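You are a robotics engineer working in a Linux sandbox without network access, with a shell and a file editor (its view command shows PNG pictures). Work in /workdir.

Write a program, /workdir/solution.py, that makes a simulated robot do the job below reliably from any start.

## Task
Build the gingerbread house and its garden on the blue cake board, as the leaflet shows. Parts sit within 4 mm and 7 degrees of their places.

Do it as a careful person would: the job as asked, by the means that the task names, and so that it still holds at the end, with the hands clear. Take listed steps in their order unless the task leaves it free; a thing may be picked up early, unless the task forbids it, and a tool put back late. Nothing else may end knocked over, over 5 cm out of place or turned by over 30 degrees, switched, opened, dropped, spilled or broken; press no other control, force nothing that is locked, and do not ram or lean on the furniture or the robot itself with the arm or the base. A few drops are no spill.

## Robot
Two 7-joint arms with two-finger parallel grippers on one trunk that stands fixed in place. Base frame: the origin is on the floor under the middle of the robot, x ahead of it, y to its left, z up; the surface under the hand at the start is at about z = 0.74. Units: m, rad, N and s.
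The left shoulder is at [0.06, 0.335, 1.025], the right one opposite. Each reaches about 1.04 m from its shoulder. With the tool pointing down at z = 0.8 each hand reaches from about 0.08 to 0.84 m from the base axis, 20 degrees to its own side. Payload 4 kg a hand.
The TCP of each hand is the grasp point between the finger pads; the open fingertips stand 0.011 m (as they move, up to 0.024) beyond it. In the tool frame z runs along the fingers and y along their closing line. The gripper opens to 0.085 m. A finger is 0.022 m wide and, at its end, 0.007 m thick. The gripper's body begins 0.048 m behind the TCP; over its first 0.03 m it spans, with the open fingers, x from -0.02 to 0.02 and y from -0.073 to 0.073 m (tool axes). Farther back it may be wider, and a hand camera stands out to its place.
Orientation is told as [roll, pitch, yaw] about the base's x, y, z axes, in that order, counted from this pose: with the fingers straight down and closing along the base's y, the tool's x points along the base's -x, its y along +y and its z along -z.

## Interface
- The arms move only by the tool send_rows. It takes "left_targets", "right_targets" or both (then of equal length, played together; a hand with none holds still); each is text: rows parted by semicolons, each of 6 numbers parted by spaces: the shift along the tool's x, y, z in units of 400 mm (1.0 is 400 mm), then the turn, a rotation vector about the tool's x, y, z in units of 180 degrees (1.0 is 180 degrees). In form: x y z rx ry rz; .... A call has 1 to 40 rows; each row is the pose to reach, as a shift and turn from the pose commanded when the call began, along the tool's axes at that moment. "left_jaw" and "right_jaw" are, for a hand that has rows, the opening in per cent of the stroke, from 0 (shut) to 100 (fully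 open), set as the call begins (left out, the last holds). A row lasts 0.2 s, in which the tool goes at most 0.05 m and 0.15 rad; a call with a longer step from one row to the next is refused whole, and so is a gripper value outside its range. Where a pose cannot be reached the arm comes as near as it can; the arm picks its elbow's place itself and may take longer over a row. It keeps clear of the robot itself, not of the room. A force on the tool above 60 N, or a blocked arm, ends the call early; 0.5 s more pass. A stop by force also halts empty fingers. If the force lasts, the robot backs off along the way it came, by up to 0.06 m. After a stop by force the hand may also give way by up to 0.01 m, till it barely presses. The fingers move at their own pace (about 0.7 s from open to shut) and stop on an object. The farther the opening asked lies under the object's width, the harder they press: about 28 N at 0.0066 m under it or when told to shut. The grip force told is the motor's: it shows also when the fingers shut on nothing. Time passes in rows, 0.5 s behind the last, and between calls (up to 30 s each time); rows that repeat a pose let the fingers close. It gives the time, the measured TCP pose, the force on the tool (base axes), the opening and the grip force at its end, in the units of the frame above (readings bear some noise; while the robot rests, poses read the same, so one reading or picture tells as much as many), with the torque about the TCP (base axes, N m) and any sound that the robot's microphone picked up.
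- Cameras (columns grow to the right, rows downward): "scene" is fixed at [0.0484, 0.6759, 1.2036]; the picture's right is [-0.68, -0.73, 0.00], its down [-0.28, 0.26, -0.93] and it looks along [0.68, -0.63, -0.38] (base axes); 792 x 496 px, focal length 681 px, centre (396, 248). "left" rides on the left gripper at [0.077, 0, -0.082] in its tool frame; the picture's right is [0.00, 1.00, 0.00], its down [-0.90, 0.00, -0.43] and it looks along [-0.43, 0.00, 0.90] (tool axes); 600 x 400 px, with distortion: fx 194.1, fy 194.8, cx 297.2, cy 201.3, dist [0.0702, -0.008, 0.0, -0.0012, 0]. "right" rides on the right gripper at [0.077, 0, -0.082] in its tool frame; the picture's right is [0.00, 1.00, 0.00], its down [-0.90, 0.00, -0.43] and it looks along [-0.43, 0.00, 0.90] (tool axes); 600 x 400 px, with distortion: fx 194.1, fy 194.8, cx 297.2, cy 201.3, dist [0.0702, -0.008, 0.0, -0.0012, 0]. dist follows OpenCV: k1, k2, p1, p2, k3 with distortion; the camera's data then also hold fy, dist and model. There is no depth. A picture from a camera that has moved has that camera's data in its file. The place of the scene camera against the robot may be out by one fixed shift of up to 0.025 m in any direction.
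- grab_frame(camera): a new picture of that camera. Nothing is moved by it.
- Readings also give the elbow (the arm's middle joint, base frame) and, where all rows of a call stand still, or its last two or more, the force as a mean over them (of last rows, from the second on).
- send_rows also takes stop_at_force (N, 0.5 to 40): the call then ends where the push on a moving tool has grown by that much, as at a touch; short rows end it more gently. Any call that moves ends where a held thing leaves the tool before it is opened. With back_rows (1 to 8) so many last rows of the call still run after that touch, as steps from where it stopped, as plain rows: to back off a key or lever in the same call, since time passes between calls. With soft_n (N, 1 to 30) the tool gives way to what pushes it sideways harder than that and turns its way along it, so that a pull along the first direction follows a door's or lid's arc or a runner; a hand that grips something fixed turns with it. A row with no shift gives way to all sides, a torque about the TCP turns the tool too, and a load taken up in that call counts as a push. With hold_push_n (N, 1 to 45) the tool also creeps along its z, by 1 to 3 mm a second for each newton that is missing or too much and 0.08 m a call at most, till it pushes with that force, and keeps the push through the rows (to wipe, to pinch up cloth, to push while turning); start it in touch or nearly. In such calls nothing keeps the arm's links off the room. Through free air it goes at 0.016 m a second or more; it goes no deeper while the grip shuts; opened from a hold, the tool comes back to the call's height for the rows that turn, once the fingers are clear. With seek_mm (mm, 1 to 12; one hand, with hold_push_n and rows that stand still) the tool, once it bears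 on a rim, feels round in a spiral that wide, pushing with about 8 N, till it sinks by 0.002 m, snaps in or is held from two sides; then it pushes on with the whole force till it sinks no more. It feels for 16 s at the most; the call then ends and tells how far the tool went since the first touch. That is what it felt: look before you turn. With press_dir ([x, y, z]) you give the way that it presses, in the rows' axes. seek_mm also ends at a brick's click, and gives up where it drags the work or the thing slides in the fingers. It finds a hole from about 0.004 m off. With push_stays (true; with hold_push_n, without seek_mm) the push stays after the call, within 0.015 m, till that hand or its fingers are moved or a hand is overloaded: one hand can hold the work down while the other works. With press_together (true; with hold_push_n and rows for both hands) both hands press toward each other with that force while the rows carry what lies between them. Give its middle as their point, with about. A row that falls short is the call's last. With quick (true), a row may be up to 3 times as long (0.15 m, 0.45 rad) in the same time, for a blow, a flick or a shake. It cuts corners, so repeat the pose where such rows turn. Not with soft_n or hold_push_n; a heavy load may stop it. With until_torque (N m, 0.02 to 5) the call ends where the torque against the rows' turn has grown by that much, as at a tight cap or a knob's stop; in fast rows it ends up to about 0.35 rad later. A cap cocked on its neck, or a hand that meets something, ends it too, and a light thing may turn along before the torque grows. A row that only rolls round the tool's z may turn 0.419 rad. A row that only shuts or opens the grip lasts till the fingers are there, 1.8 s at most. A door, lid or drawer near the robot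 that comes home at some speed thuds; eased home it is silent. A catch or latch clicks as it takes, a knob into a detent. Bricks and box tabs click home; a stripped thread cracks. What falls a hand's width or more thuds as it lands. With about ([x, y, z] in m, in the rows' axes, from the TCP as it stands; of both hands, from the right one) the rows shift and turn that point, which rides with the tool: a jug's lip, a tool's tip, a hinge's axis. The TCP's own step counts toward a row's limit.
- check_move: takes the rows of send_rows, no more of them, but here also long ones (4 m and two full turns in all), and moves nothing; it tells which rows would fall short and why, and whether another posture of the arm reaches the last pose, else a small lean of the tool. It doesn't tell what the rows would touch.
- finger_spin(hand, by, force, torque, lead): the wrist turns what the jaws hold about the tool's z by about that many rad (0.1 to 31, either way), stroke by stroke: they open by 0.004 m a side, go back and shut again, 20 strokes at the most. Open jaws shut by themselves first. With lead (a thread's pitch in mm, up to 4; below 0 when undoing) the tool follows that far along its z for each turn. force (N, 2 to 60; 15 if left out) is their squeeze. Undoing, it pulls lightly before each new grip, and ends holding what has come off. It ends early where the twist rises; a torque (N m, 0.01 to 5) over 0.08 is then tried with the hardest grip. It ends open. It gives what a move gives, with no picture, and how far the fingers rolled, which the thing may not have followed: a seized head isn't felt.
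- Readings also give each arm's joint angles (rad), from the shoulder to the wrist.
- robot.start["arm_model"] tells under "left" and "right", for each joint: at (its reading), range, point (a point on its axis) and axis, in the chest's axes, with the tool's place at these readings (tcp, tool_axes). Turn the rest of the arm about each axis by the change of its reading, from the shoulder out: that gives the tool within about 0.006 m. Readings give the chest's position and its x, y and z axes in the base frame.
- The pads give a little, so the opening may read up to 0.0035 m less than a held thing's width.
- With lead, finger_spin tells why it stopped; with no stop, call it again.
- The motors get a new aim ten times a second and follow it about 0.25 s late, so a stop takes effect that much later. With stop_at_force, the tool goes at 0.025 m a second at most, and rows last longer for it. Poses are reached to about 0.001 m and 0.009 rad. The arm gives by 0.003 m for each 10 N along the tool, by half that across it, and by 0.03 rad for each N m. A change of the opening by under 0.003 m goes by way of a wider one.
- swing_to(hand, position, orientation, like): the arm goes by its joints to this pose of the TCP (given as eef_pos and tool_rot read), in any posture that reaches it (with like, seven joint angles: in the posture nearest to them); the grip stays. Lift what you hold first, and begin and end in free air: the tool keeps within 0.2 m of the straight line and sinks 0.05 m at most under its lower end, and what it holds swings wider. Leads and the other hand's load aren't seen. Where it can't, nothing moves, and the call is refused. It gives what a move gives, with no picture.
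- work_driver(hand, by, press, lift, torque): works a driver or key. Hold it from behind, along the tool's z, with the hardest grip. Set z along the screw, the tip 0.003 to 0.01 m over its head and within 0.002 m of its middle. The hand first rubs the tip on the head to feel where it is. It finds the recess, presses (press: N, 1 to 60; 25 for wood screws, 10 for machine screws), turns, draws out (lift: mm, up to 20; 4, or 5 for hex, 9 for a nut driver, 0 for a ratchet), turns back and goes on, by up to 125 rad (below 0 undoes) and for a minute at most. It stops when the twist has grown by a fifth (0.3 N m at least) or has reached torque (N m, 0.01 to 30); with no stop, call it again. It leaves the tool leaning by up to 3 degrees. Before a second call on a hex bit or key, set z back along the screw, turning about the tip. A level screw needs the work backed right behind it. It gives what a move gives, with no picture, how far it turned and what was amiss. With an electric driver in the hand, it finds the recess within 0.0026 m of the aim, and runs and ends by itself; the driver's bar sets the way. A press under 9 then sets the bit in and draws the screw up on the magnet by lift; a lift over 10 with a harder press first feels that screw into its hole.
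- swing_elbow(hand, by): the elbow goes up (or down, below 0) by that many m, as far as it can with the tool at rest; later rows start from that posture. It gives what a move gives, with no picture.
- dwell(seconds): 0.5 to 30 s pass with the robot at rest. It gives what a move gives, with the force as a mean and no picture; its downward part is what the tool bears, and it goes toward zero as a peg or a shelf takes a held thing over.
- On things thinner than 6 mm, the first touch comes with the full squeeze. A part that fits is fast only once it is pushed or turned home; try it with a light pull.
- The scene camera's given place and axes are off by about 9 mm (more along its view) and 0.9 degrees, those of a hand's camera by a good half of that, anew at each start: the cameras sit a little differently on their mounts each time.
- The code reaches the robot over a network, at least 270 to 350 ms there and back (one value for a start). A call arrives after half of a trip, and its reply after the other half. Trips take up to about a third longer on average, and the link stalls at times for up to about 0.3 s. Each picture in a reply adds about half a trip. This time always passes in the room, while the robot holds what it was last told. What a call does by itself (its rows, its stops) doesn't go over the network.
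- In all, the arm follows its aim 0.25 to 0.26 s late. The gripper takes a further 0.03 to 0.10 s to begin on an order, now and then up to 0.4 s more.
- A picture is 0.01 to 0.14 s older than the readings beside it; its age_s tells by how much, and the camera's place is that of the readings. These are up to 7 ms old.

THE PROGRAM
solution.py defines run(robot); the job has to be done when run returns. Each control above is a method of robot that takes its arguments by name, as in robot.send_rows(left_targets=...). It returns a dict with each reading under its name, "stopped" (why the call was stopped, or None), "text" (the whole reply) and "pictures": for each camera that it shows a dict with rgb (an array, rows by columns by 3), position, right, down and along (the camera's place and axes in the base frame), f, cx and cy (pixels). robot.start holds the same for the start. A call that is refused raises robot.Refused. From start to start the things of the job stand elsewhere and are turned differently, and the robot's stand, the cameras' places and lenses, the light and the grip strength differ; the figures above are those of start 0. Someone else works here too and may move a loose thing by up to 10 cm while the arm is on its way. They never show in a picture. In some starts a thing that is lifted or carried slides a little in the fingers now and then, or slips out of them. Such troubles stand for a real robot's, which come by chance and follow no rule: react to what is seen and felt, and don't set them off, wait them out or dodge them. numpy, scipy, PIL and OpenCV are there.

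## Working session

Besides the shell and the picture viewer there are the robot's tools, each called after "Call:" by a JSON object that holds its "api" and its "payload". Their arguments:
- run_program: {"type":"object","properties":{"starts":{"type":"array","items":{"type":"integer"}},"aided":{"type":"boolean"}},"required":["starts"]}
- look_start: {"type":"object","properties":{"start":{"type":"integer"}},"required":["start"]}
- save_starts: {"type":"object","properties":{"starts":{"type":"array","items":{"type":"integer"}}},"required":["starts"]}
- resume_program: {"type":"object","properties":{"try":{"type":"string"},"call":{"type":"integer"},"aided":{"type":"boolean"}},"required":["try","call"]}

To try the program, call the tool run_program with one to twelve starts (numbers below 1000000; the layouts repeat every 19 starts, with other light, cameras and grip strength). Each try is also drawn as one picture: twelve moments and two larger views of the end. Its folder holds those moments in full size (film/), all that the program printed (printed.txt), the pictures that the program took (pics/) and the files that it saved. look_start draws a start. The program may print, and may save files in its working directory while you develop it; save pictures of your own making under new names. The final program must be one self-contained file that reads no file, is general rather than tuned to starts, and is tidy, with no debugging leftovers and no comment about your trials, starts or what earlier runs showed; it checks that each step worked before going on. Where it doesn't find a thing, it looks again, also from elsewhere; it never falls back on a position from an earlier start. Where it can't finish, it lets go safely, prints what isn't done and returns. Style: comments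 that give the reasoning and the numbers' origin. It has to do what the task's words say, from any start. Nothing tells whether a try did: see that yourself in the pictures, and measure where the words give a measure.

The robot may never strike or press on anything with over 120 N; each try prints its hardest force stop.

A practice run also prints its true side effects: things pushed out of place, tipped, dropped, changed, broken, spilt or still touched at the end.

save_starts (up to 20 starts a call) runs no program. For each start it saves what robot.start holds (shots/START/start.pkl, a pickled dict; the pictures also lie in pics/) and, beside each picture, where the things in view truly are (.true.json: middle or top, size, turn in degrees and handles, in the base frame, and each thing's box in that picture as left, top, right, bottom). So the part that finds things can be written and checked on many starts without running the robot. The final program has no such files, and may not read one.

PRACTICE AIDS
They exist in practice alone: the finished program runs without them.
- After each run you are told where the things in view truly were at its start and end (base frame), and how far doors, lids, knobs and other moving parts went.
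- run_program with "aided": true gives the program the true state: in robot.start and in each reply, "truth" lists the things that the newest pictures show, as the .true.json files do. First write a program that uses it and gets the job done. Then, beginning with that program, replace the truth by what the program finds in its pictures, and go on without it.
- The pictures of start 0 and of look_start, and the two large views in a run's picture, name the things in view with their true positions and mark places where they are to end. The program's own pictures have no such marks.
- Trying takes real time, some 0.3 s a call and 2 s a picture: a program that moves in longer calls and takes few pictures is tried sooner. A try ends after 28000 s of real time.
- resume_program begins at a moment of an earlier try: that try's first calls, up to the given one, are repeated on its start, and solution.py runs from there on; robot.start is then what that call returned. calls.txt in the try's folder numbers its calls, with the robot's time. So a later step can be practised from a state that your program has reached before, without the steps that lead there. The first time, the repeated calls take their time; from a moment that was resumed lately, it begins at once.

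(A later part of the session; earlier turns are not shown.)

```bash
cd /workdir; cat exp/hooks.py exp/dry.py exp/dall.sh exp/why.py exp/lg.sh build.py
```

```text
# ---- practice hooks
import time, pickle, os, traceback, resource, functools
np.set_printoptions(suppress=True,linewidth=220,precision=2)
_F=None; _T0=time.time(); _N=[0,0,0.]; _STORE={}
def log(*a):
    global _F
    _F=_F or open('log.txt','w')
    _F.write('[%d r%.0f c%.0f s%.0f] '%(_N[0],time.time()-_T0,time.process_time(),_N[2])+' '.join(map(str,a))+'\n'); _F.flush()
class Enough(BaseException): pass
def print(*a):
    log('PRINT',*a); _STORE['tr']=_STORE.get('tr',0)+1
    if _STORE['tr']>TROUBLES: raise Enough()
TROUBLES,MINUTES=10,62
def ps(m): return '%s z%s x%s'%(m[:3,3].round(1),m[:3,2],m[:3,0])
def tw(m): return (twist(m)*np.repeat((1,57.3),3)).round(1)
def _chk(h,k):
    j=_STORE['job']; a=j.arms[h=='right']; P=a.aim@untwist(np.array([x.split() for x in k[h+'_targets'].split(';')],float)*np.repeat((400,np.pi),3))
    log('ROOM',a.room(P,j.things(),j.table).round().T.tolist(),'elbow off',[norm(x.elbow-x.bones(x.tool)[0]).round() for x in j.arms],a.joints)
    pickle.dump((h,P,[(x.tool,x.joints,x.elbow) for x in j.arms]),open('chk%d.pkl'%_N[0],'wb'))
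class Spy:
    def __init__(s,r): s.r=r; s.start=r.start; s.Refused=r.Refused
    def __getattr__(s,n):
        def f(**k):
            if time.time()-_T0>60*MINUTES: raise Enough()
            r=getattr(s.r,n)(**k); _N[0]+=1; _N[2]=r.get('time',_N[2])
            h=k.get('hand') or k.get('camera') or ('left' if 'left_targets' in k else 'right')
            if n=='grab_frame': _STORE['truth']=r.get('truth')
            elif n=='check_move':
                if str(r.get(h+' hand would fall short')).startswith('row'): log('CHECK',r['text']); _chk(h,k)
            else:
                snd=[l for l in r['text'].split('\n') if 'sound' in l.lower() or 'thud' in l]
                log('   .',n,h,str(k.get(h+'_targets','')).count(';')+1,{a:np.round(b,2).tolist() for a,b in k.items() if 'targets' not in a and a!='hand'} or '',np.array(r[h+'_eef_pos'])*1000,'q',np.array(r[h+'_joint angles']),'F',r[h+'_ft_force'],'w',r[h+'_width'],(r['stopped'] or '')[-150:],snd or '')
            return r
        return f
_pic=Arm.picture
def _picture(s):
    v=_pic(s); v.n=_N[1]; _N[1]+=1
    pickle.dump(dict(arm=s.name,tools={a.name:t for a,t in v.tools.items()},widths={a.name:a.width for a in v.tools},rgb=v.rgb,mounts={a.name:a.mount.pose for a in v.tools},white=np.nanmedian(s.whites,axis=0),truth=_STORE.get('truth'),
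        bodies=snap()),open('v%03d.pkl'%v.n,'wb'))
    log('  pic',v.n,s.name); return v
Arm.picture=_picture
def snap():
    j=_STORE['job']; return [(b.shape.name,b.pose,b.arm and b.arm.name,b.shape.box) for b in j.bodies]
def save_state():
    j=_STORE['job']
    pickle.dump(dict(bodies=snap(),doubts=[b.doubt for b in j.bodies],table=j.table,mounts={a.name:a.mount.pose for a in j.arms},whites={a.name:a.whites for a in j.arms},bias={a.name:a.bias for a in j.arms},n=list(_N),lens=_STORE['lens']),open('state%04d.pkl'%_N[0],'wb'))
def begin(robot,cls,state=None):
    r=Spy(robot)
    if state:
        p=pickle.load(open(state,'rb')); r.start=dict(r.start); r.start['pictures']=p['lens']; r.start.setdefault('chest position',[0,0,1.025]); _N[:]=p['n']
    j=_STORE['job']=cls(r); _STORE['lens']={h:{k:(v if k!='rgb' else np.zeros((400,600,0))) for k,v in r.start['pictures'][h].items()} for h in('left','right')}
    pickle.dump(_STORE['lens'],open('lens.pkl','wb'))
    if state:
        A={a.name:a for a in j.arms}; named={s.name:s for s in PARTS+[BOARD,RACK,TRAY]}
        for h,a in A.items(): a.mount.pose=p['mounts'][h]; a.whites=p['whites'][h]; a.bias=p['bias'][h]; a.read(r.start)
        for (name,at,arm,box),d in zip(p['bodies'],p['doubts']):
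            b=leaflet(at,box[1,1]) if name=='leaflet' else Body(named[name],at,d)
            if arm: b.arm=A[arm]; A[arm].held=b
            j.bodies.append(b)
        j.board=j.bodies[0]; j.table=p['table']; j.known=True
    return j
def finish():
    j=_STORE['job']
    log('SEATS',[(b.shape.name[:6],round(float(j.misfit(b,b.seat)),2)) for b in j.parts() if b.seat is not None])
    log('END; open',[s.name for s,_ in sum(j.open_places(),[])],'memory MB',resource.getrusage(0).ru_maxrss//1024); pickle.dump(dict(bodies=snap(),table=j.table,mounts={a.name:a.mount.pose for a in j.arms}),open('end.pkl','wb'))
def wrap(cls,name,show=lambda a,r:'',before=None):
    f=getattr(cls,name) if cls else globals()[name]
    def g(*a,**k):
        t=time.process_time()
        if before: before(a)
        r=f(*a,**k)
        m=show(a,r)
        if m is not None: log(name,*(m if isinstance(m,tuple) else (m,)),'(%.1fs)'%(time.process_time()-t))
        return r
    setattr(cls,name,g) if cls else globals().__setitem__(name,g)
wrap(None,'search',lambda a,r:(a[0].name,r and ps(r.pose)))
wrap(None,'search_base',lambda a,r:(a[0].name,r and ps(r.pose)))
wrap(None,'find_leaflet',lambda a,r:(len(a[0]),r and (ps(r.pose),r.shape.box[1,1])))
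wrap(Scene,'calibrate',lambda a,r:(r,ps(a[0].board.pose),[twist(inv(MOUNT)@x.mount.pose)*np.repeat((1,1000),3) for x in a[0].arms]))
wrap(Arm,'route',lambda a,r:None if r else (a[0].name,'NONE',ps(a[1])))
wrap(None,'fit',lambda a,r:_STORE.__setitem__('fit',r))
wrap(None,'measure',lambda a,r:(a[0].shape.name,r,[v.n for v in a[1]],'moved',tw(inv(_STORE['was'])@a[0].pose),'blur %.2f'%blur_of(a[0].shape,a[0].doubt),'fit %d %.2f'%_STORE['fit'][0],'credit %.2f %d'%credit(a[0],a[1],a[2])),lambda a:_STORE.__setitem__('was',a[0].pose))
wrap(Scene,'follow',lambda a,r:(a[1].shape.name,r,[v.n for v in a[2]],'moved',tw(inv(_STORE['was'])@a[1].pose),np.array(_STORE['fit']).ravel()),lambda a:_STORE.__setitem__('was',a[1].pose))
def _aud(a):
    c=[(credit(b,a[1],a[0].bodies),b.shape.name) for b in a[0].parts()]; c=[(n,round(float(x),2),int(y)) for (x,y),n in c if x<.15 and y>100]
    if c: log('audit',[v.n for v in a[1]],c)
wrap(Scene,'audit',lambda a,r:None,_aud)
wrap(Job,'choose',lambda a,r:(a[1].name,'%.1f'%r[0],r[2].name))
wrap(Job,'take',lambda a,r:('got %.1f'%a[1].width),lambda a:log('TAKE',a[1].name,a[2].shape.name,'w%.1f'%a[4],'at',a[3][:3,3].round(),'z',a[3][:3,2],'y',a[3][:3,1].round(1),'lean %.0f'%np.degrees(np.arccos(-(a[2].place()@a[3])[2,2])),'wider',a[5:6],'HANDOVER' if a[2].arm else '',a[2].middle().round()))
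def _mis(a):
    j=a[0]; b=a[1].held
    if b.arm is a[1]:
        pl=min((p for st in STEPS for s,p in st if s is b.shape),key=lambda p:j.misfit(b,p)); _STORE['put']=b,pl; log('RELEASE',b.shape.name,_err(j,b,pl))
def _err(j,b,pl):
    e=inv(j.board.pose@pl@b.shape.alike)@b.place(); e=e[np.argmin(norm(twist(e)[:,3:],axis=1))]; return '%.2f %s'%(j.misfit(b,pl),tw(e))
wrap(Job,'let_go',lambda a,r:None,_mis)
wrap(Job,'put',lambda a,r:None if a[1].held or not a[3] else ('SITS',_STORE['put'][0].shape.name,_err(a[0],*_STORE['put'])),lambda a:log('PUT',a[1].name,a[1].held.shape.name,a[2][:3,3]))
wrap(Job,'advance',lambda a,r:None,lambda a:(a[0].arms[0].call('dwell',seconds=.5) if os.environ.get('X') else None,save_state()))
wrap(Scene,'recount',lambda a,r:'done',lambda a:log('RECOUNT',a[1].round()))
def run(robot,state=None):
    j=begin(robot,Job,state)
    try:
        j.build(); j.finish()
    except BaseException: log(traceback.format_exc())
    finish()
"""kinematic dry run, vision stubbed"""
exec(open('exp/dev.py').read())
from lay import things
import resource,traceback
class Dry(FakeRobot):
    class Refused(Exception): pass
    def __init__(s,lens): super().__init__(lens); s.rows=0; s.calls=0; s.pics=0
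def dry_call(a,control,**k):
    a.robot.calls+=1
    if control=='send_rows':
        r=np.array([x.split() for x in k[a.name+'_targets'].split(';')],float)*np.repeat((400,np.pi),3); a.robot.rows+=len(r)
        a.tool=a.tool@untwist(r[-1]); a.joints[6]=a.posture(a.tool)[3]; a.elbow=a.bones(a.tool)[0]
        if a.name+'_jaw' in k: a.width=k[a.name+'_jaw']*.85 or a.want
    return False
Arm.wound=lambda a:False; Arm.call=dry_call; Arm.lift_elbow=lambda a:None
Dry.check_move=lambda s,**k:{}
def dpic(a): a.robot.pics+=1; return a.view(a.tool)
Arm.picture=dpic
def measure(b,views,bodies,hint=None):
    for v in views:
        P,O,K=v.outline(b,bodies,2); S=v.slopes(b,P,O)[2]
        b.doubt=inv(inv(b.doubt)+weighed(S,np.full(len(K),1/PIXEL**2),K)@S)
    return True
fit=lambda *a,**k:[(99,1)]
credit=lambda *a:(1,1000)
Scene.audit=lambda s,v:None; Scene.follow=lambda s,*a:True; Job.recount=lambda s,*a:None
_take=Job.take
def take(s,arm,body,grip,width,*a):
    arm.want=width; T=body.place()@grip
    print('   take',arm.name,body.shape.name,'w%.0f'%width,'at',grip[:3,3].round(),'z',grip[:3,2].round(2),'y',grip[:3,1].round(1),'lean %.0f'%np.degrees(np.arccos(min(1,-T[2,2]))),'wider',a and round(a[0]),'HANDOVER %s'%T[:3,3].round() if body.arm else '',flush=True)
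    _take(s,arm,body,grip,width,*a)
Job.take=take
_low=Job.lower; Job.lower=lambda s,a,t,b:_low(s,a,t,0)
_ch=Job.choose
def ch(s,*a):
    t=time.time(); r=_ch(s,*a); VERB and print('      choose %.1f %s %.1fs'%(r[0],r[2].name,time.time()-t)); return r
Job.choose=ch
_let=Job.let_go
def let(s,arm,*a):
    b=arm.held
    if b.arm is arm and b.shape is not BOARD: print('   put',b.shape.name,'lean %.0f'%np.degrees(np.arccos(-arm.tool[2,2])),'blur %.2f'%blur_of(b.shape,b.doubt),'cost %.1f'%s.landing(arm,b.place()[None])[0],'t%.0f'%time.process_time(),flush=True)
    _let(s,arm,*a)
Job.let_go=let
def world(n):
    T=things(n); J=Job(Dry(pickle.load(open('runs/009_start0/lens.pkl','rb'))))
    for a in J.arms: a.joints=a.joints.astype(float); a.tool=J.home(a); a.elbow=a.bones(a.tool)[0]; a.joints[6]=a.posture(a.tool)[3]
    b=[t for t in T if 'board' in t['name']][0]; J.board=Body(BOARD,shift((b['centre'][0]*1000,b['centre'][1]*1000,752))@spin(b['yaw']))
    x=max(carried(J.board.pose,BOARD.keys)[:,0].max()+40,900)
    J.bodies=[J.board,leaflet(shift((x,J.board.pose[1,3],740)),227)]
    d=[t for t in T if 'door' in t['name']][0]; f=sorted([t for t in T if 'fence' in t['name']],key=lambda t:-t['centre'][1]); g=[t for t in T if 'gate' in t['name']]
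    R=shift(np.r_[np.array(d['centre'][:2])*1000,748])@spin(d['yaw'])@shift((0,-130,0))
    Tr=shift(np.r_[np.array(g[0]['centre'][:2])*1000,748])@spin(g[0]['yaw']) if g else shift(np.r_[np.array(f[0]['centre'][:2])*1000,748])@spin(f[0]['yaw'])@shift((-26,-70,0))
    for sh,at in((RACK,R),(TRAY,Tr)): J.bodies+=[Body(sh,at)]+[Body(s,at@p,spreads(.3,.003)) for s,p in PACKED[sh]]
    roofs=[t for t in T if 'roof' in t['name']]
    for t in roofs: J.bodies.append(Body(ROOF,shift(np.r_[np.array(t['centre'][:2])*1000,761.6])@spin(t['yaw'])@spin(90,X),spreads(.3,.003)))
    for t in [t for t in T if 'lolli' in t['name']]: J.bodies.append(Body(LOLLIPOP,shift(np.array(t['centre'])*1000+Z*1.5)@spin(RANDOM.uniform(0,360))@spin(79,X)@shift((0,0,-32)),spreads(.3,.003)))
    c=[t for t in T if 'chim' in t['name']]; p=np.array(c[0]['centre'][:2])*1000 if c else carried(Tr,np.array([[270,100,0.]]))[0,:2]
    J.bodies.append(Body(CHIMNEY,shift((*p,740))@spin(RANDOM.uniform(0,360)) if n%2 else shift((*p,753))@spin(RANDOM.uniform(0,360))@spin(90,X)@shift((0,0,-23)),spreads(.3,.003)))
    for b in J.bodies[-3:]:
        for _ in range(200):
            if gap(b.shape,b.pose[None],[t for t in J.things(b) if b.shape is not LOLLIPOP or t[0] not in BASES]).min()>8: break
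            b.pose=shift(RANDOM.normal(0,15,3)*(1,1,0))@b.pose
    return J
def dump(J,f):
    pickle.dump(dict(b=[(b.shape.name,b.pose,b.arm and b.arm.name,b.shape.box) for b in J.bodies],a=[(a.tool,a.joints,a.elbow,a.width) for a in J.arms],r=RANDOM.bit_generator.state,f=(J.failures,J.attempts,J.fewest,J.drawn)),open(f,'wb'))
def restore(f):
    p=pickle.load(open(f,'rb')); J=Job(Dry(pickle.load(open('runs/009_start0/lens.pkl','rb')))); A={a.name:a for a in J.arms}
    J.bodies=bodies_of(p['b'],A); J.board=J.bodies[0]
    for b in J.bodies:
        b.doubt=spreads(.3,.003)
        if b.arm: b.arm.held=b
    for a,x in zip(J.arms,p['a']): a.tool,a.joints,a.elbow,a.width=x
    for s in PARTS: grasps(s) if s in [x for x,_ in sum(J.open_places(),[])[:1]] else 0
    RANDOM.bit_generator.state=p['r']; J.failures,J.attempts,J.fewest,J.drawn=p['f']; return J
VERB=0
if __name__=='__main__':
  VERB=int(os.environ.get('V',0))
  for n in map(int,sys.argv[1:]):
    J=world(n); print('== layout',n,'missing',[s.name for s in J.missing()]); 
    for sh in J.missing(): STEPS[:]=[[p for p in st if p[0] is not sh] for st in STEPS]
    for k in range(90):
        try:
            dump(J,f'/tmp/cur{n}.pkl')
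            if not J.advance(): break
            J.failures+=.2
        except Trouble as e:
            print('   TROUBLE',e,k); J.failures+=1; os.replace(f'/tmp/cur{n}.pkl',f'/tmp/t{n}_{k}.pkl')
            if J.failures>4: break
    print('== done',n,not sum(J.open_places(),[]),'calls',J.arms[0].robot.calls,'rows',J.arms[0].robot.rows,'pics',J.arms[0].robot.pics,'cpu %.0f'%time.process_time(),'MB',resource.getrusage(0).ru_maxrss//1024)
#!/bin/bash
export OMP_NUM_THREADS=1 OPENBLAS_NUM_THREADS=1
cd /workdir; echo "$@" | tr ' ' '\n' | xargs -P2 -I{} sh -c 'V=1 timeout 400 python exp/dry.py {} > tmp/d{}.txt 2>&1'
for n in "$@"; do grep -H -E 'TROUBLE|== done|Error|HANDOVER|cost (inf|[4-9]\.)|choose (inf|[0-9][0-9]|[7-9]\.)' tmp/d$n.txt | cut -c5-170 | head -12; done
exec(open('exp/mid.py').read())
J=restore('/tmp/t%s.pkl'%args[0]); VERB=1
_route=Arm.route; N=[0]
def route(arm,goal,things,table):
    r=_route(arm,goal,things,table)
    if r is None and N[0]<int(args[1]):
        N[0]+=1
        print('NO ROUTE',arm.name,'start',arm.tool[:3,3],arm.tool[:3,2],np.array(arm.posture(arm.tool)),'other',arm.other.tool[:3,3],arm.other.tool[:3,2]); print('  goal',goal[:3,3],goal[:3,2],np.array(arm.posture(goal)),arm.room(np.array([arm.tool,goal]),things,table).ravel())
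        for lv in (0,90):
            top=max(arm.tool[2,3],goal[2,3])+lv
            f=lambda at:arm.within(shift((top-at[2,3])*Z)@at); st=[arm.tool,f(arm.tool),f(goal),goal]
            for a,b in zip(st,st[1:]):
                leg=arm.within(sweep(a,b,17,.065)); P=np.array(arm.posture(leg)); print('   ',lv,len(leg),P.min(1),P.max(1),arm.room(leg,things,table).min(0))
    return r
Arm.route=route
_vp=Scene.viewpoints
def vp(s,arm,target,*a):
    r=_vp(s,arm,target,*a); print('   viewpoints',arm.name,target.round(),a[:3],len(r)); return r
Scene.viewpoints=vp
print([(b.shape.name[:5],b.middle().round()) for b in J.bodies if b.seat is None])
try: J.advance()
except Trouble as e: print('TROUBLE',e)
#!/bin/bash
# lg.sh run [pattern]
grep -v -E '^\[[^]]*\]    \. |\]   pic ' /workdir/runs/$1/log.txt | grep -E "${2:-.}" | sed -e 's/np\.float64//g; s/np\.True_/T/g; s/np\.False_/F/g; s/  */ /g; s/\[ /[/g' | cut -c1-${W:-190}
import glob,sys
s=''.join(open(f).read() for f in sorted(glob.glob('/workdir/src/*.py')))
for f in sys.argv[1:]: s+='\n\n'+open(f).read()
compile(s,'solution.py','exec'); open('/workdir/solution.py','w').write(s); print(len(s.splitlines()),'lines')
```

```bash
cd /workdir; cat src/30_vision.py
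```

```text
# -------------------------------------------------------------------------------------- vision

# The hand camera in the tool frame, as its pictures give it; the true mount is found at each start.
MOUNT = shift((76.8, 0, -81.4)) @ turn((-.3486, -.3486, 1.5413))
PIXEL = .6      # scatter of one edge point; thrice what is seen, since neighbours err alike


def spreads(shifts, turns):
    """The covariance of a twist with these standard deviations (mm, rad)."""
    return np.diag(np.r_[np.broadcast_to(shifts, 3), np.broadcast_to(turns, 3)] ** 2.)


def seen_from(at, doubt):
    """The covariance of a twist at this pose, as that of a twist at the origin."""
    axes = at[:3, :3]
    change = np.block([[axes, np.cross(at[:3, 3], axes.T).T], [0 * axes, axes]])
    return change @ doubt @ change.T


class Body:
    """A thing and its pose: in the base frame or, while an arm holds it, in that arm's tool frame."""

    def __init__(self, shape, at, doubt=spreads(5, .05)):
        self.shape, self.pose, self.doubt, self.arm, self.seat = shape, at, doubt, None, None

    def place(self, view=None):
        """Its pose in the base frame, now or in a view."""
        if self.arm is None:
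            return self.pose
        return (view.tools[self.arm] if view else self.arm.tool) @ self.pose

    def middle(self):
        return carried(self.place(), self.shape.middle[None])[0]

    def loosen(self, shifts, turns):
        """Allows for its having moved by so much about its middle."""
        self.doubt = seen_from(shift(self.shape.middle), spreads(shifts, turns))


def white_of(rgb):
    """The camera's colour cast, from the bright grey pixels (mostly the table)."""
    pixels = rgb[::4, ::4].reshape(-1, 3).astype(float)
    grey = pixels[(pixels.min(1) > 120) & (pixels.max(1) < 245) & (np.ptp(pixels, axis=1) < 40)]
    return np.median(grey / grey[:, :1], axis=0) if len(grey) > 500 else np.full(3, np.nan)


def looks_of(rgb):
    """How much each pixel has each look (0 to 255), by colour ratios that shade hardly changes."""
    r, g, b = np.moveaxis(rgb + 8, -1, 0)
    warm, rich = np.log(r / g), np.log(r / b)
    maps = np.zeros((PLAIN + 1,) + r.shape, np.float32)
    maps[RED] = ramp(warm - .3 * rich, .35, .6)
    maps[GREEN] = ramp(warm, .18, -.05) * ramp(rich - warm, .35, .55)
    brown = ramp(rich, .25, .5) * ramp(warm, .05, .15) * (1 - maps[RED]) * (1 - maps[GREEN])
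    # Biscuit and wood lie on two near curves; this line between them sorts 98 % of their pixels.
    # Beside green, biscuit is blurred into the colour of wood.
    maps[BISCUIT] = brown * np.maximum(ramp(warm + .57 * b / r, .565, .615), cv2.dilate(maps[GREEN], np.ones((5, 5))))
    maps[WOOD] = brown - maps[BISCUIT]
    maps[BLUE] = ramp(-rich, .35, .6)
    maps[WHITE] = ramp(np.abs(rich), .55, .3) * ramp(b, 50, 90)
    maps[ICING] = ramp(cv2.morphologyEx(b, cv2.MORPH_TOPHAT, np.ones((9, 9))), 10, 45)
    maps[PLAIN] = 1
    return (maps * ramp(np.maximum(r, np.maximum(g, b)), 30, 50) * 255).astype(np.uint8)


class View:
    """Where a hand camera stands and how both hands stand in its way; with a picture once it is taken."""

    def __init__(self, arm, tools, widths, rgb=None):
        self.arm, self.tools, self.rgb = arm, tools, rgb
        self.hands = [(gripper(widths[a]), tools[a]) for a in tools]
        self.wobble, self.covers = Body(None, np.eye(4)), {}

    @cached_property
    def looks(self):
        return looks_of((self.rgb / np.nanmedian(self.arm.whites, axis=0)).astype(np.float32))

    @cached_property
    def likes(self):
        """How far each pixel speaks for each surface; one of no known look, as on a blurred edge, says little."""
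        looks = np.moveaxis(self.looks[:PLAIN], 0, -1).astype(np.float32)
        unknown = np.maximum(255 - looks[..., :ICING].sum(-1, keepdims=True), 0)
        return np.minimum(looks @ LIKE.T + .4 * unknown, 255).astype(np.uint8)

    @cached_property
    def features(self):
        points, marks = cv2.SIFT_create().detectAndCompute(cv2.cvtColor(self.rgb, cv2.COLOR_RGB2GRAY), None)
        return np.array([point.pt for point in points]), marks

    @property
    def camera(self):
        return self.tools[self.arm] @ self.arm.mount.pose @ self.wobble.pose

    def pixels(self, points):
        """Pixels of points in the camera frame, and which of them are in the picture."""
        lens = self.arm.lens
        k1, k2, p1, p2, k3 = lens['dist']
        depth = np.maximum(points[..., 2], 1)
        x, y = points[..., 0] / depth, points[..., 1] / depth
        rr = np.minimum(x * x + y * y, 4)       # the lens formula folds back far outside the picture
        grow = 1 + rr * (k1 + rr * (k2 + rr * k3))
        u = lens['f'] * (x * grow + 2 * p1 * x * y + p2 * (rr + 2 * x * x)) + lens['cx']
        v = lens['fy'] * (y * grow + 2 * p2 * x * y + p1 * (rr + 2 * y * y)) + lens['cy']
        rows, columns = lens['rgb'].shape[:2]
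        return np.stack([u, v], -1), (depth > 20) & (u > 3) & (u < columns - 4) & (v > 3) & (v < rows - 4)

    def rays(self, pixels):
        """The lines of sight of pixels, as unit vectors in the base frame."""
        lens = self.arm.lens
        matrix = np.array([(lens['f'], 0, lens['cx']), (0, lens['fy'], lens['cy']), (0, 0, 1)])
        flat = cv2.undistortPoints(np.array(pixels, float).reshape(-1, 1, 2), matrix, np.array(lens['dist']))[:, 0]
        return unit(np.c_[flat, np.ones(len(flat))]) @ self.camera[:3, :3].T

    def unexplained(self, bodies):
        """The pixels that neither a hand nor one of the bodies covers; the board and racks cover nothing."""
        rows, columns = self.rgb.shape[:2]
        grid = np.mgrid[1.5:columns:4, 1.5:rows:4].T
        eye, far = self.camera[:3, 3], None
        covered = np.zeros(grid.shape[:2], np.uint8)
        for shape, at in self.hands + [(body.shape, body.place(self)) for body in bodies if body.shape not in BASES]:
            if (shape, at.tobytes()) not in self.covers:
                far = eye + 1200 * self.rays(grid) if far is None else far
                self.covers[shape, at.tobytes()] = shape.blocks(carried(inv(at), eye[None])[0], carried(inv(at), far))
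            covered |= self.covers[shape, at.tobytes()].reshape(covered.shape)
        covered = cv2.dilate(cv2.resize(covered, (columns, rows), interpolation=cv2.INTER_NEAREST), np.ones((5, 5)))
        return (covered == 0) & (self.rgb.max(-1) > 40)

    def hidden(self, points, bodies, hands=True):
        """Which points (base frame) lie behind one of the bodies or a hand."""
        eye = self.camera[:3, 3]
        result = np.zeros(len(points), bool)
        for shape, at in self.hands * hands + [(body.shape, body.place(self)) for body in bodies]:
            back = inv(at)
            result[~result] = shape.blocks(carried(back, eye[None])[0], carried(back, points[~result]))
        return result

    def outline(self, body, bodies, every=1):
        """The body's edge points that show in this view, in its frame: places, outward ways, looks."""
        edges = {name: column[::every] for name, column in body.shape.edges.items()}
        at = body.place(self)
        into = inv(self.camera) @ at
        sight = unit(inv(into)[:3, 3] - edges['at'])
        outward = np.cross(edges['tangent'], sight)
        steep = norm(outward, axis=1) > .25     # an edge seen end on has no clear sides
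        outward = unit(outward)
        first, second = dot(edges['first'], sight), dot(edges['second'], sight)
        sharp, line = edges['kind'] == SHARP, edges['kind'] == LINE
        # A sharp edge shows where one of its faces turns away, or where the two differ in look.
        border = (first > .1) & (edges['look'] != edges['other'])
        shows = np.where(sharp, border | (first * second < 0), np.where(line, first > .3, dot(outward, edges['first']) >= 0))
        look = np.where(sharp & ~border & (first < .1), edges['other'], edges['look'])
        toward = np.where((first > 0)[:, None], edges['second'], edges['first'])
        outward[sharp & (dot(outward, toward) < 0)] *= -1
        # The line of sight touches a ball or a rod a little nearer than its middle.
        lean = (edges['radius'] / norm(inv(into)[:3, 3] - edges['at'], axis=1))[:, None]
        points = edges['at'] + edges['radius'][:, None] * (outward * np.sqrt(np.maximum(1 - lean ** 2, 0)) + sight * lean)
        keep = np.flatnonzero(shows & steep & (look != PLAIN) & self.pixels(carried(into, points))[1])
        # A point just outside the edge must be in plain view too, or the edge cannot be told.
        beside = carried(at, points[keep] + np.where(line[keep], 0, 1.5)[:, None] * outward[keep])
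        lost = self.hidden(beside, bodies)
        # Nor can biscuit be told against biscuit behind it.
        brown = ~lost & (look[keep] == BISCUIT)
        behind = beside[brown] + 300 * unit(beside[brown] - self.camera[:3, 3])
        lost[brown] = self.hidden(behind, [other for other in bodies if other.shape in PARTS], hands=False)
        # Nor a stick with beads or a ring near it: lines of sight are followed down to 2 mm above the board.
        for board, by in itertools.product([b for b in bodies if b.shape is BOARD and b is not body], (-2, 1.5, 4)):
            white = ~lost & (look[keep] == WHITE)
            near = carried(at, points[keep[white]] + by * outward[keep[white]])
            sights = unit(near - self.camera[:3, 3])
            lengths = (near[:, 2] - board.pose[2, 3] - 2) / np.maximum(-sights[:, 2], .1)
            lost[white] = self.hidden(near + lengths[:, None] * sights, [board], hands=False)
        keep = keep[~lost]
        if self.rgb is not None:    # black pixels are a hand's, where its model falls short
            u, v = (self.pixels(carried(into, points[keep]))[0].T + .5).astype(int)
            keep = keep[self.rgb[v, u].max(-1) > 40]
        return points[keep], outward[keep], look[keep]

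    def slopes(self, body, points, outward):
        """Pixels of edge points, their run per mm outward, and the edges' answers to twists of body and camera."""
        into = inv(self.camera) @ body.place(self)
        seen, seen_outward = carried(into, points), outward @ into[:3, :3].T
        pixels = self.pixels(seen)[0]
        run = (self.pixels(seen + .1 * seen_outward)[0] - pixels) / .1
        scale = norm(run, axis=1, keepdims=True)
        return (pixels, run / scale, scale * np.c_[outward, np.cross(points, outward)],
                -scale * np.c_[seen_outward, np.cross(seen, seen_outward)])

    def offsets(self, pixels, ways, look, reach):
        """How many pixels along its way the picture has each edge, and how clear that edge is (0 to 1)."""
        steps = np.arange(-reach - 2.5, reach + 2.6, .5)
        u, v = np.moveaxis(pixels[:, None] + steps[:, None] * ways[:, None], -1, 0).astype(np.float32)
        rows = len(self.rgb)
        colour = cv2.remap(self.rgb.astype(np.float32), u, v, cv2.INTER_LINEAR, borderMode=cv2.BORDER_REPLICATE)
        line = (look == ICING)[:, None]
        sheet = (np.where(line, BISCUIT, look[:, None]) * rows + np.clip(v, 0, rows - 1)).astype(np.float32)
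        alike = cv2.remap(np.vstack(self.looks), u, sheet, cv2.INTER_LINEAR) / 255

        def near(values, by):
            return values[:, 4 + by:len(steps) - 4 + by]

        blue = colour[..., 2]
        ridge = near(blue, 0) - (near(blue, -4) + near(blue, 4)) / 2
        change = near(colour, 2) - near(colour, -2)
        strength = np.select([line, look[:, None] == GREEN], [ridge, change @ (1, -1, 0)], norm(change, axis=-1))
        # White on the white table shows only by being brighter than its shadow.
        brighter = (look == WHITE)[:, None] * ramp(near(blue, -3) - near(blue, 3), 5, 30)
        inner, outer = np.maximum(near(alike, -3), near(alike, -4)), np.minimum(near(alike, 3), near(alike, 4))
        fits = np.where(line, np.maximum(near(alike, -4), near(alike, 4)), inner * np.maximum(1 - outer / np.maximum(inner, .01), brighter))
        before, here, after = strength[:, :-2], strength[:, 1:-1], strength[:, 2:]
        clear = fits[:, 1:-1] * ramp(here, 8, 40) * ((here >= before) & (here > after))
        best = np.arange(len(pixels)), np.argmax(clear * np.exp(-(steps[5:-5] / reach) ** 2), axis=1)
        bend = np.minimum(before[best] - 2 * here[best] + after[best], -1e-6)
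        return steps[5:-5][best[1]] + .25 * np.clip((before[best] - after[best]) / bend, -2, 2), clear[best]


WOBBLE = spreads(.3, .0015)     # what calibration leaves of a camera's error, anew in each view


def weighed(slopes, trust, look):
    """Least-squares weights of edge points. Blur makes a whole outline seem up to 0.3 pixels too fat or too thin."""
    shared = trust * (look != ICING)
    return slopes.T * trust - np.outer(slopes.T @ shared, shared) / (shared.sum() + 1 / .3 ** 2)


def fit(views, movers, bodies, reaches=(6, 4, 3, 2, 2), mounts=(), start=None):
    """Moves the movers (and mounts) till their edges lie on those in the pictures.

    Each one's pose and doubt count as what is known beforehand, and are replaced by the result.
    The bodies are all that may stand in the way; the first mover may start from another pose.
    Returns for each mover how many of its edge points should show and what share of these was
    found within a pixel.
    """
    unknown = [*movers, *mounts, *(view.wobble for view in views)]
    known = [(u.pose, inv(u.doubt)) for u in (*movers, *mounts)] + [(np.eye(4), inv(WOBBLE))] * len(views)
    columns = {u: np.arange(6 * k, 6 * k + 6) for k, u in enumerate(unknown)}
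    bodies = list({*bodies, *movers})
    outlines = {}
    if start is not None:
        movers[0].pose = start
    for count, reach in enumerate(reaches):
        blocks, tally = [], {mover: np.zeros(2) for mover in movers}
        for view, mover in itertools.product(views, movers):
            if count % 2 == 0:
                outlines[view, mover] = view.outline(mover, bodies)
            points, outward, look = outlines[view, mover]
            if len(points):
                pixels, ways, by_body, by_camera = view.slopes(mover, points, outward)
                offset, clear = view.offsets(pixels, ways, look, reach)
                moving = [mover, view.wobble] + [view.arm.mount] * (view.arm.mount in mounts)
                blocks.append((np.concatenate([columns[u] for u in moving]),
                               np.hstack([by_body, by_camera, by_camera][:len(moving)]), offset, clear, look))
                tally[mover] += len(points), np.sum((clear > .3) & (np.abs(offset) < 1))
        step = np.zeros(6 * len(unknown))
        for tolerance in reach * np.array([1, .5, .3, .2, .2]):
            weight, pull = np.zeros((len(step), len(step))), np.zeros(len(step))
            for u, (before, sure) in zip(unknown, known):
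                weight[np.ix_(columns[u], columns[u])] = sure
                pull[columns[u]] = sure @ twist(inv(u.pose) @ before)
            for index, slopes, offset, clear, look in blocks:
                trust = clear / PIXEL ** 2 / (1 + ((offset - slopes @ step[index]) / tolerance / 2) ** 2) ** 2
                weights = weighed(slopes, trust, look)
                weight[np.ix_(index, index)] += weights @ slopes
                pull[index] += weights @ offset
            step = np.linalg.solve(weight, pull)
        for u in unknown:
            u.pose = u.pose @ untwist(step[columns[u]])
    doubt = inv(weight)
    for u in unknown:
        u.doubt = doubt[np.ix_(columns[u], columns[u])]
    return [(shown, found / max(shown, 1)) for shown, found in tally.values()]


def blur_of(shape, doubt):
    """The standard deviation of the shape's worst known key point."""
    slopes = np.concatenate([np.broadcast_to(np.eye(3), (len(shape.keys), 3, 3)),
                             np.cross(shape.keys[:, None], np.eye(3))], -1)
    return np.sqrt(np.einsum('kij,jl,kil->k', slopes, doubt, slopes).max())


def foreseen(view, body, bodies):
    """The blur that would be left of a body's pose after a picture from this view."""
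    points, outward, look = view.outline(body, bodies, 2)
    slopes = view.slopes(body, points, outward)[2]
    return blur_of(body.shape, inv(inv(body.doubt) + weighed(slopes, np.full(len(look), 1 / PIXEL ** 2), look) @ slopes))
```

```bash
cd /workdir; cat src/40_search.py; cat exp/ed.py exp/mid.py
```

```text
# -------------------------------------------------------------------------------------- search

def find_leaflet(views, table):
    """The leaflet as a body, from features of its print that two pictures share; None if too few do."""
    points = [np.zeros((0, 3))]
    for one, other in itertools.combinations(views, 2):
        pairs = cv2.BFMatcher().knnMatch(one.features[1], other.features[1], 2)
        pairs = np.array([(a.queryIdx, a.trainIdx) for a, b in pairs if a.distance < .8 * b.distance])
        if len(pairs):
            eyes = one.camera[:3, 3], other.camera[:3, 3]
            rays = one.rays(one.features[0][pairs[:, 0]]), other.rays(other.features[0][pairs[:, 1]])
            across = np.cross(*rays)
            depths = [dot(np.cross(eyes[1] - eyes[0], ray), across) / (dot(across, across) + 1e-9) for ray in rays[::-1]]
            a, b = (eye + depth[:, None] * ray for eye, depth, ray in zip(eyes, depths, rays))
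            points.append((a + b)[(norm(a - b, axis=1) < 12) & (norm(across, axis=1) > .2) & (depths[0] > 100)] / 2)
    points = np.vstack(points) - table * Z
    points = points[(points[:, 2] > 25) & (points[:, 2] < 260) & (norm(points, axis=1) < 1300)]
    if len(points) < 40:
        return None
    # Slid down a slope of 60 degrees, the card's points fall on the line of its foot.
    turns = spin(np.arange(-45, 45, .5))
    local = carried(inv(turns), points)
    feet = local[..., 0] - local[..., 2] / np.tan(np.radians(60))
    levels = np.arange(500, 1200, 2)
    votes = [np.convolve(np.histogram(foot, levels)[0], np.hanning(11), 'same') for foot in feet]
    way, level = np.unravel_index(np.argmax(votes), np.shape(votes))
    on = np.abs(feet[way] - levels[level]) < 10
    ends = np.sort(local[way, on, 1])[[1, -2]] if on.sum() > 30 else (0, 0)
    # The print is 385 mm wide, with a margin of 20. What is not seen of it may lie on either side.
    return leaflet(turns[way] @ shift((np.median(feet[way, on]), np.mean(ends), table)),
                   max(410 - np.ptp(ends) / 2, 215)) if 280 < np.ptp(ends) < 430 else None


def leaflet(foot, half):
    """A card of size A3 that leans back at 60 degrees from the middle of its foot."""
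    return Body(Shape('leaflet', [Prism([(0, 0), (230, 0), (152, 263)], 1, -half, half)], cell=3), foot)


# How far a pixel of each look (columns) speaks for a surface (rows). At a half it says nothing
# either way: icing lies on biscuit, and parts stand on the board and the racks.
LIKE = np.array([[1, .5, .5, 0, 0, 0, .6], [.7, 1, 0, 0, 0, 0, 0], [0, 0, 1, 0, 0, 0, .5], [.5, .5, .5, 1, 0, 0, .3],
                 [.7, .5, .5, 0, 1, 0, .3], [0, 0, 0, 0, 0, .55, .45], [.4, 0, 0, 0, 0, 0, .6], [0] * 7], np.float32)
TELLING = 2 * LIKE.max(1) - 1       # the most that a surface can say; white says little on a white table


class Witness:
    """Judges poses of a shape by the colours that the pictures have where it would be."""

    def __init__(self, shape, views, bodies, holder=None):
        self.shape = shape
        self.sights = [(view, inv(view.camera) @ (view.tools[holder] if holder else np.eye(4)), view.unexplained(bodies))
                       for view in views]

    def judge(self, poses, count=600, hides=None):
        """For each pose the area (square pixels) that speaks for it less that against it, and the most that could."""
        at, normal, look, each = self.shape.sample(count)
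        gain, shown = np.zeros((2, len(poses)))
        for view, eye, free in self.sights:
            into = (eye @ poses).astype(np.float32)
            seen = carried(into, at)
            facing = -np.einsum('nij,ni->nj', into[:, :3, :3], into[:, :3, 3]) @ normal.T - dot(at, normal)
            which, patch = np.nonzero(facing > 0)
            seen = seen[which, patch]
            pixels, inside = view.pixels(seen)
            u, v = ((pixels.T + .5) * inside).astype(int)
            area = (inside & free[v, u]) * facing[which, patch] * each * view.arm.lens['f'] ** 2 / dot(seen, seen) ** 1.5
            if hides:
                area *= ~view.hidden(carried(view.camera, seen), hides, hands=False)
            gain += np.bincount(which, area * (view.likes[v, u, look[patch]] / 127.5 - 1), len(poses))
            shown += np.bincount(which, area * TELLING[look[patch]], len(poses))
        return gain, shown

    def spots(self, look, points):
        """Which points have this look in the pictures that show them, of which there must be two."""
        votes, seen = np.zeros((2, len(points)))
        for view, eye, free in self.sights:
            pixels, inside = view.pixels(carried(eye.astype(np.float32), points.astype(np.float32)))
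            u, v = (pixels[inside].T + .5).astype(int)
            votes[inside] += free[v, u] * cv2.dilate(view.looks[look], np.ones((3, 3)))[v, u] / 255
            seen[inside] += free[v, u]
        return (votes > 1.5) & (votes > .65 * seen)

    def climb(self, poses, floor=-np.inf, keep=50):
        """Improves the best of the poses by ever smaller random steps; returns the best few."""
        flat = self.shape in BASES

        def score(tried, count):
            gain = self.judge(tried, count)[0]
            sunk = floor - 3 - carried(tried, self.shape.sample(100)[0])[..., 2].min(1)
            return gain - np.abs(gain) * ramp(sunk, 0, 10)

        middle = shift(self.shape.middle)
        poses = poses[np.argsort(-score(poses, 100))[:keep]]
        for size in np.geomspace(.3, .02, 8 if flat else 14):
            steps = RANDOM.normal(size=(len(poses), 400 // keep, 6)) * size * np.repeat((.6 * self.shape.radius, 1), 3)
            steps *= (RANDOM.random(steps.shape) < .6) * ((1, 1, 0, 0, 0, 1) if flat else 1)
            steps[:, 0] = 0
            tried = poses[:, None] @ middle @ untwist(steps.reshape(-1, 6)).reshape(len(poses), -1, 4, 4) @ inv(middle)
            scores = score(tried.reshape(-1, 4, 4), 100 if size > .1 else 300).reshape(len(poses), -1)
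            poses = tried[np.arange(len(poses)), scores.argmax(1)][np.argsort(-scores.max(1))]
            keep = max(6, round(keep * .8))
            poses = poses[:keep]
        return poses


def nearest_views(views, point, count):
    """The views that have the point in plain sight, the nearest first."""
    showing = [view for view in views
               if view.pixels(carried(inv(view.camera), point[None]))[1][0] and not view.hidden(point[None], [])[0]]
    return sorted(showing, key=lambda view: norm(view.camera[:3, 3] - point))[:count]


def guesses(shape, look, spots, count=2000):
    """Random poses that put a patch of this look on one of the spots: upright, lying, or any way."""
    rests = np.array([np.eye(4), spin(90, X), spin(-90, X), spin(90, Y)])[RANDOM.integers(4, size=count)]
    leans = turn(RANDOM.normal(size=(count, 3)) * RANDOM.choice((.02, .2, 1), (count, 1)))
    turns = spin(RANDOM.uniform(0, 360, count)) @ (np.eye(4) if shape in BASES else leans @ rests)
    at, normal, looks, _ = shape.sample(600)
    anchors = RANDOM.choice(at[(looks == look) & ((normal[:, 2] > .9) | (shape not in BASES))], count)
    return shift(RANDOM.choice(spots, count)) @ turns @ shift(-anchors)


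def sightings(shape, views, bodies, low, high, floor):
    """Yields, for the largest unexplained blobs of the shape's colour between two corners, the
    poses that explain the blob best and the views that show it."""
    look = RED if shape in (ROOF, LOLLIPOP) else shape.solids[0].face
    grid = np.stack(np.meshgrid(*map(np.arange, low, high, (6, 6, 6))), -1)
    spots = Witness(shape, views, bodies).spots(look, grid.reshape(-1, 3)).reshape(grid.shape[:3])
    blobs = ndimage.label(ndimage.maximum_filter(spots, 5 if shape in BASES else 3))[0] * spots
    sizes = np.bincount(blobs[spots])
    for blob in np.argsort(-sizes)[:4]:
        if sizes[blob] > sizes.max() / (4 if shape in BASES else 20):
            points = grid[blobs == blob]
            near = nearest_views(views, np.median(points, axis=0), 5)
            if len(near) > 1:
                yield Witness(shape, near, bodies).climb(guesses(shape, look, points), floor), near


def credit(body, views, bodies):
    """How well the pictures bear out a body's pose: its colours' share for less against, and its area."""
    others = [other for other in bodies if other is not body]
    hides = [body] + [other for other in others if other.shape in BASES]
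    gain, shown = Witness(body.shape, views, others, body.arm).judge(body.pose[None], hides=hides)
    return gain[0] / max(shown[0], 1), shown[0]


def measure(body, views, bodies, hint=None):
    """Fits a body to the pictures, near where it is thought to be; returns whether they bear it out.

    The fit is tried with a short and a long reach for the edges, from the hinted pose and, unless
    most edges are found, from those of many likely poses that agree best with the colours.
    An unlikely result must be up to a third better than a likely one.
    """
    known, best, result = (body.pose, body.doubt), (0, 0), None

    def starts():
        yield known[0], (2, 2, 2)
        yield (known[0], (6, 4, 3, 2, 2)) if hint is None else (hint, (3, 2, 2))
        if best[1] < .65:
            steps = RANDOM.multivariate_normal(np.zeros(6), known[1], 3000) * RANDOM.choice((1, 2, 5), (3000, 1))
            poses = known[0] @ untwist(steps)
            witness = Witness(body.shape, views, [other for other in bodies if other is not body], body.arm)
            for at in poses[np.argsort(-witness.judge(poses, 100)[0])[:4]]:
                yield at, (5, 3, 2, 2)

    for start, reaches in starts():
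        body.pose, body.doubt = known
        shown, share = fit(views, [body], bodies, reaches, start=start)[0]
        colours, moved = credit(body, views, bodies)[0], twist(inv(known[0]) @ body.pose)
        worth = share * (1 + min(colours, 1)) * (1 - ramp(np.sqrt(moved @ inv(known[1]) @ moved), 1.5, 4.5) / 4)
        if shown > 12 and share > .4 and colours > .1 and worth > 1.03 * best[0]:
            best, result = (worth, share), (body.pose, body.doubt)
    body.pose, body.doubt = result or known
    return result is not None


def search(shape, views, bodies, low, high, floor):
    """Looks for a part between two corners; returns it as a body, or None."""
    best, found = 0, None
    for poses, near in sightings(shape, views, bodies, low, high, floor):
        poses = [at for k, at in enumerate(poses) if all(shape.apart(at, other) > 4 for other in poses[:k])]
        # Half a turn leaves a roof panel as it was, but swaps the zigs and zags of its icing.
        for at in poses + [at @ ROOF.alike[1] for at in poses if shape is ROOF]:
            body = Body(shape, at, spreads(4, .1))
            _, share = fit(near, [body], bodies, (5, 4, 3, 2))[0]
            colours, area = credit(body, near, bodies)
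            if share > .4 and colours > .25 and share * colours * area ** .2 > best:
                best, found = share * colours * area ** .2, body
    return found


def search_base(shape, views, bodies, table):
    """Looks for the board or a rack on the table; returns it as a body, or None."""
    top = table - shape.box[0, 2]
    best, found = 0, None
    for poses, near in sightings(shape, views, bodies, (250, -750, top), (1050, 750, top + 1), -np.inf):
        # The slabs are nearly square, so each quarter turn is tried; beads or packed parts tell the right one.
        centre = shift(shape.solids[0].box.mean(0))
        for quarter in spin([0, 90, 180, 270]):
            body = Body(shape, poses[0] @ centre @ quarter @ inv(centre), spreads((15, 15, 1), (.002, .002, .08)))
            _, share = fit(near, [body], bodies, (12, 8, 6, 4, 3, 2))[0]
            packed = [credit(Body(part, body.pose @ at), near, bodies)[0] for part, at in PACKED.get(shape, ())]
            worth = share * max(credit(body, near, bodies)[0], 0) * (1 + np.mean(packed or [0]))
            if worth > max(best, .1):
                best, found = worth, body
    return found
def sub(f,a,b,n=1):
    f=[g for g in __import__('glob').glob('/workdir/src/*.py') if f in g][0] if '/' not in f else f
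    s=open(f).read(); assert s.count(a)>=1,(f,a); open(f,'w').write(s.replace(a,b) if n==0 else s.replace(a,b,n))
def between(f,a,b,new):
    f=[g for g in __import__('glob').glob('/workdir/src/*.py') if f in g][0] if '/' not in f else f
    s=open(f).read(); i=s.index(a); j=s.index(b,i+1) if b else len(s); open(f,'w').write(s[:i]+new+s[j:])
import sys; args=sys.argv[1:]; sys.argv=['x']
__name__='m'
exec(open('exp/dry.py').read())
def upto(n,steps,pull=0):
    J=world(n); J.board.pose=shift(-pull*X)@J.board.pose; J.drawn=True
    for st in STEPS[:steps]:
        for s,p in st:
            b=[b for b in J.parts() if b.shape is s and b.seat is None][0]; b.pose=J.board.pose@p; b.seat=p
    return J
```

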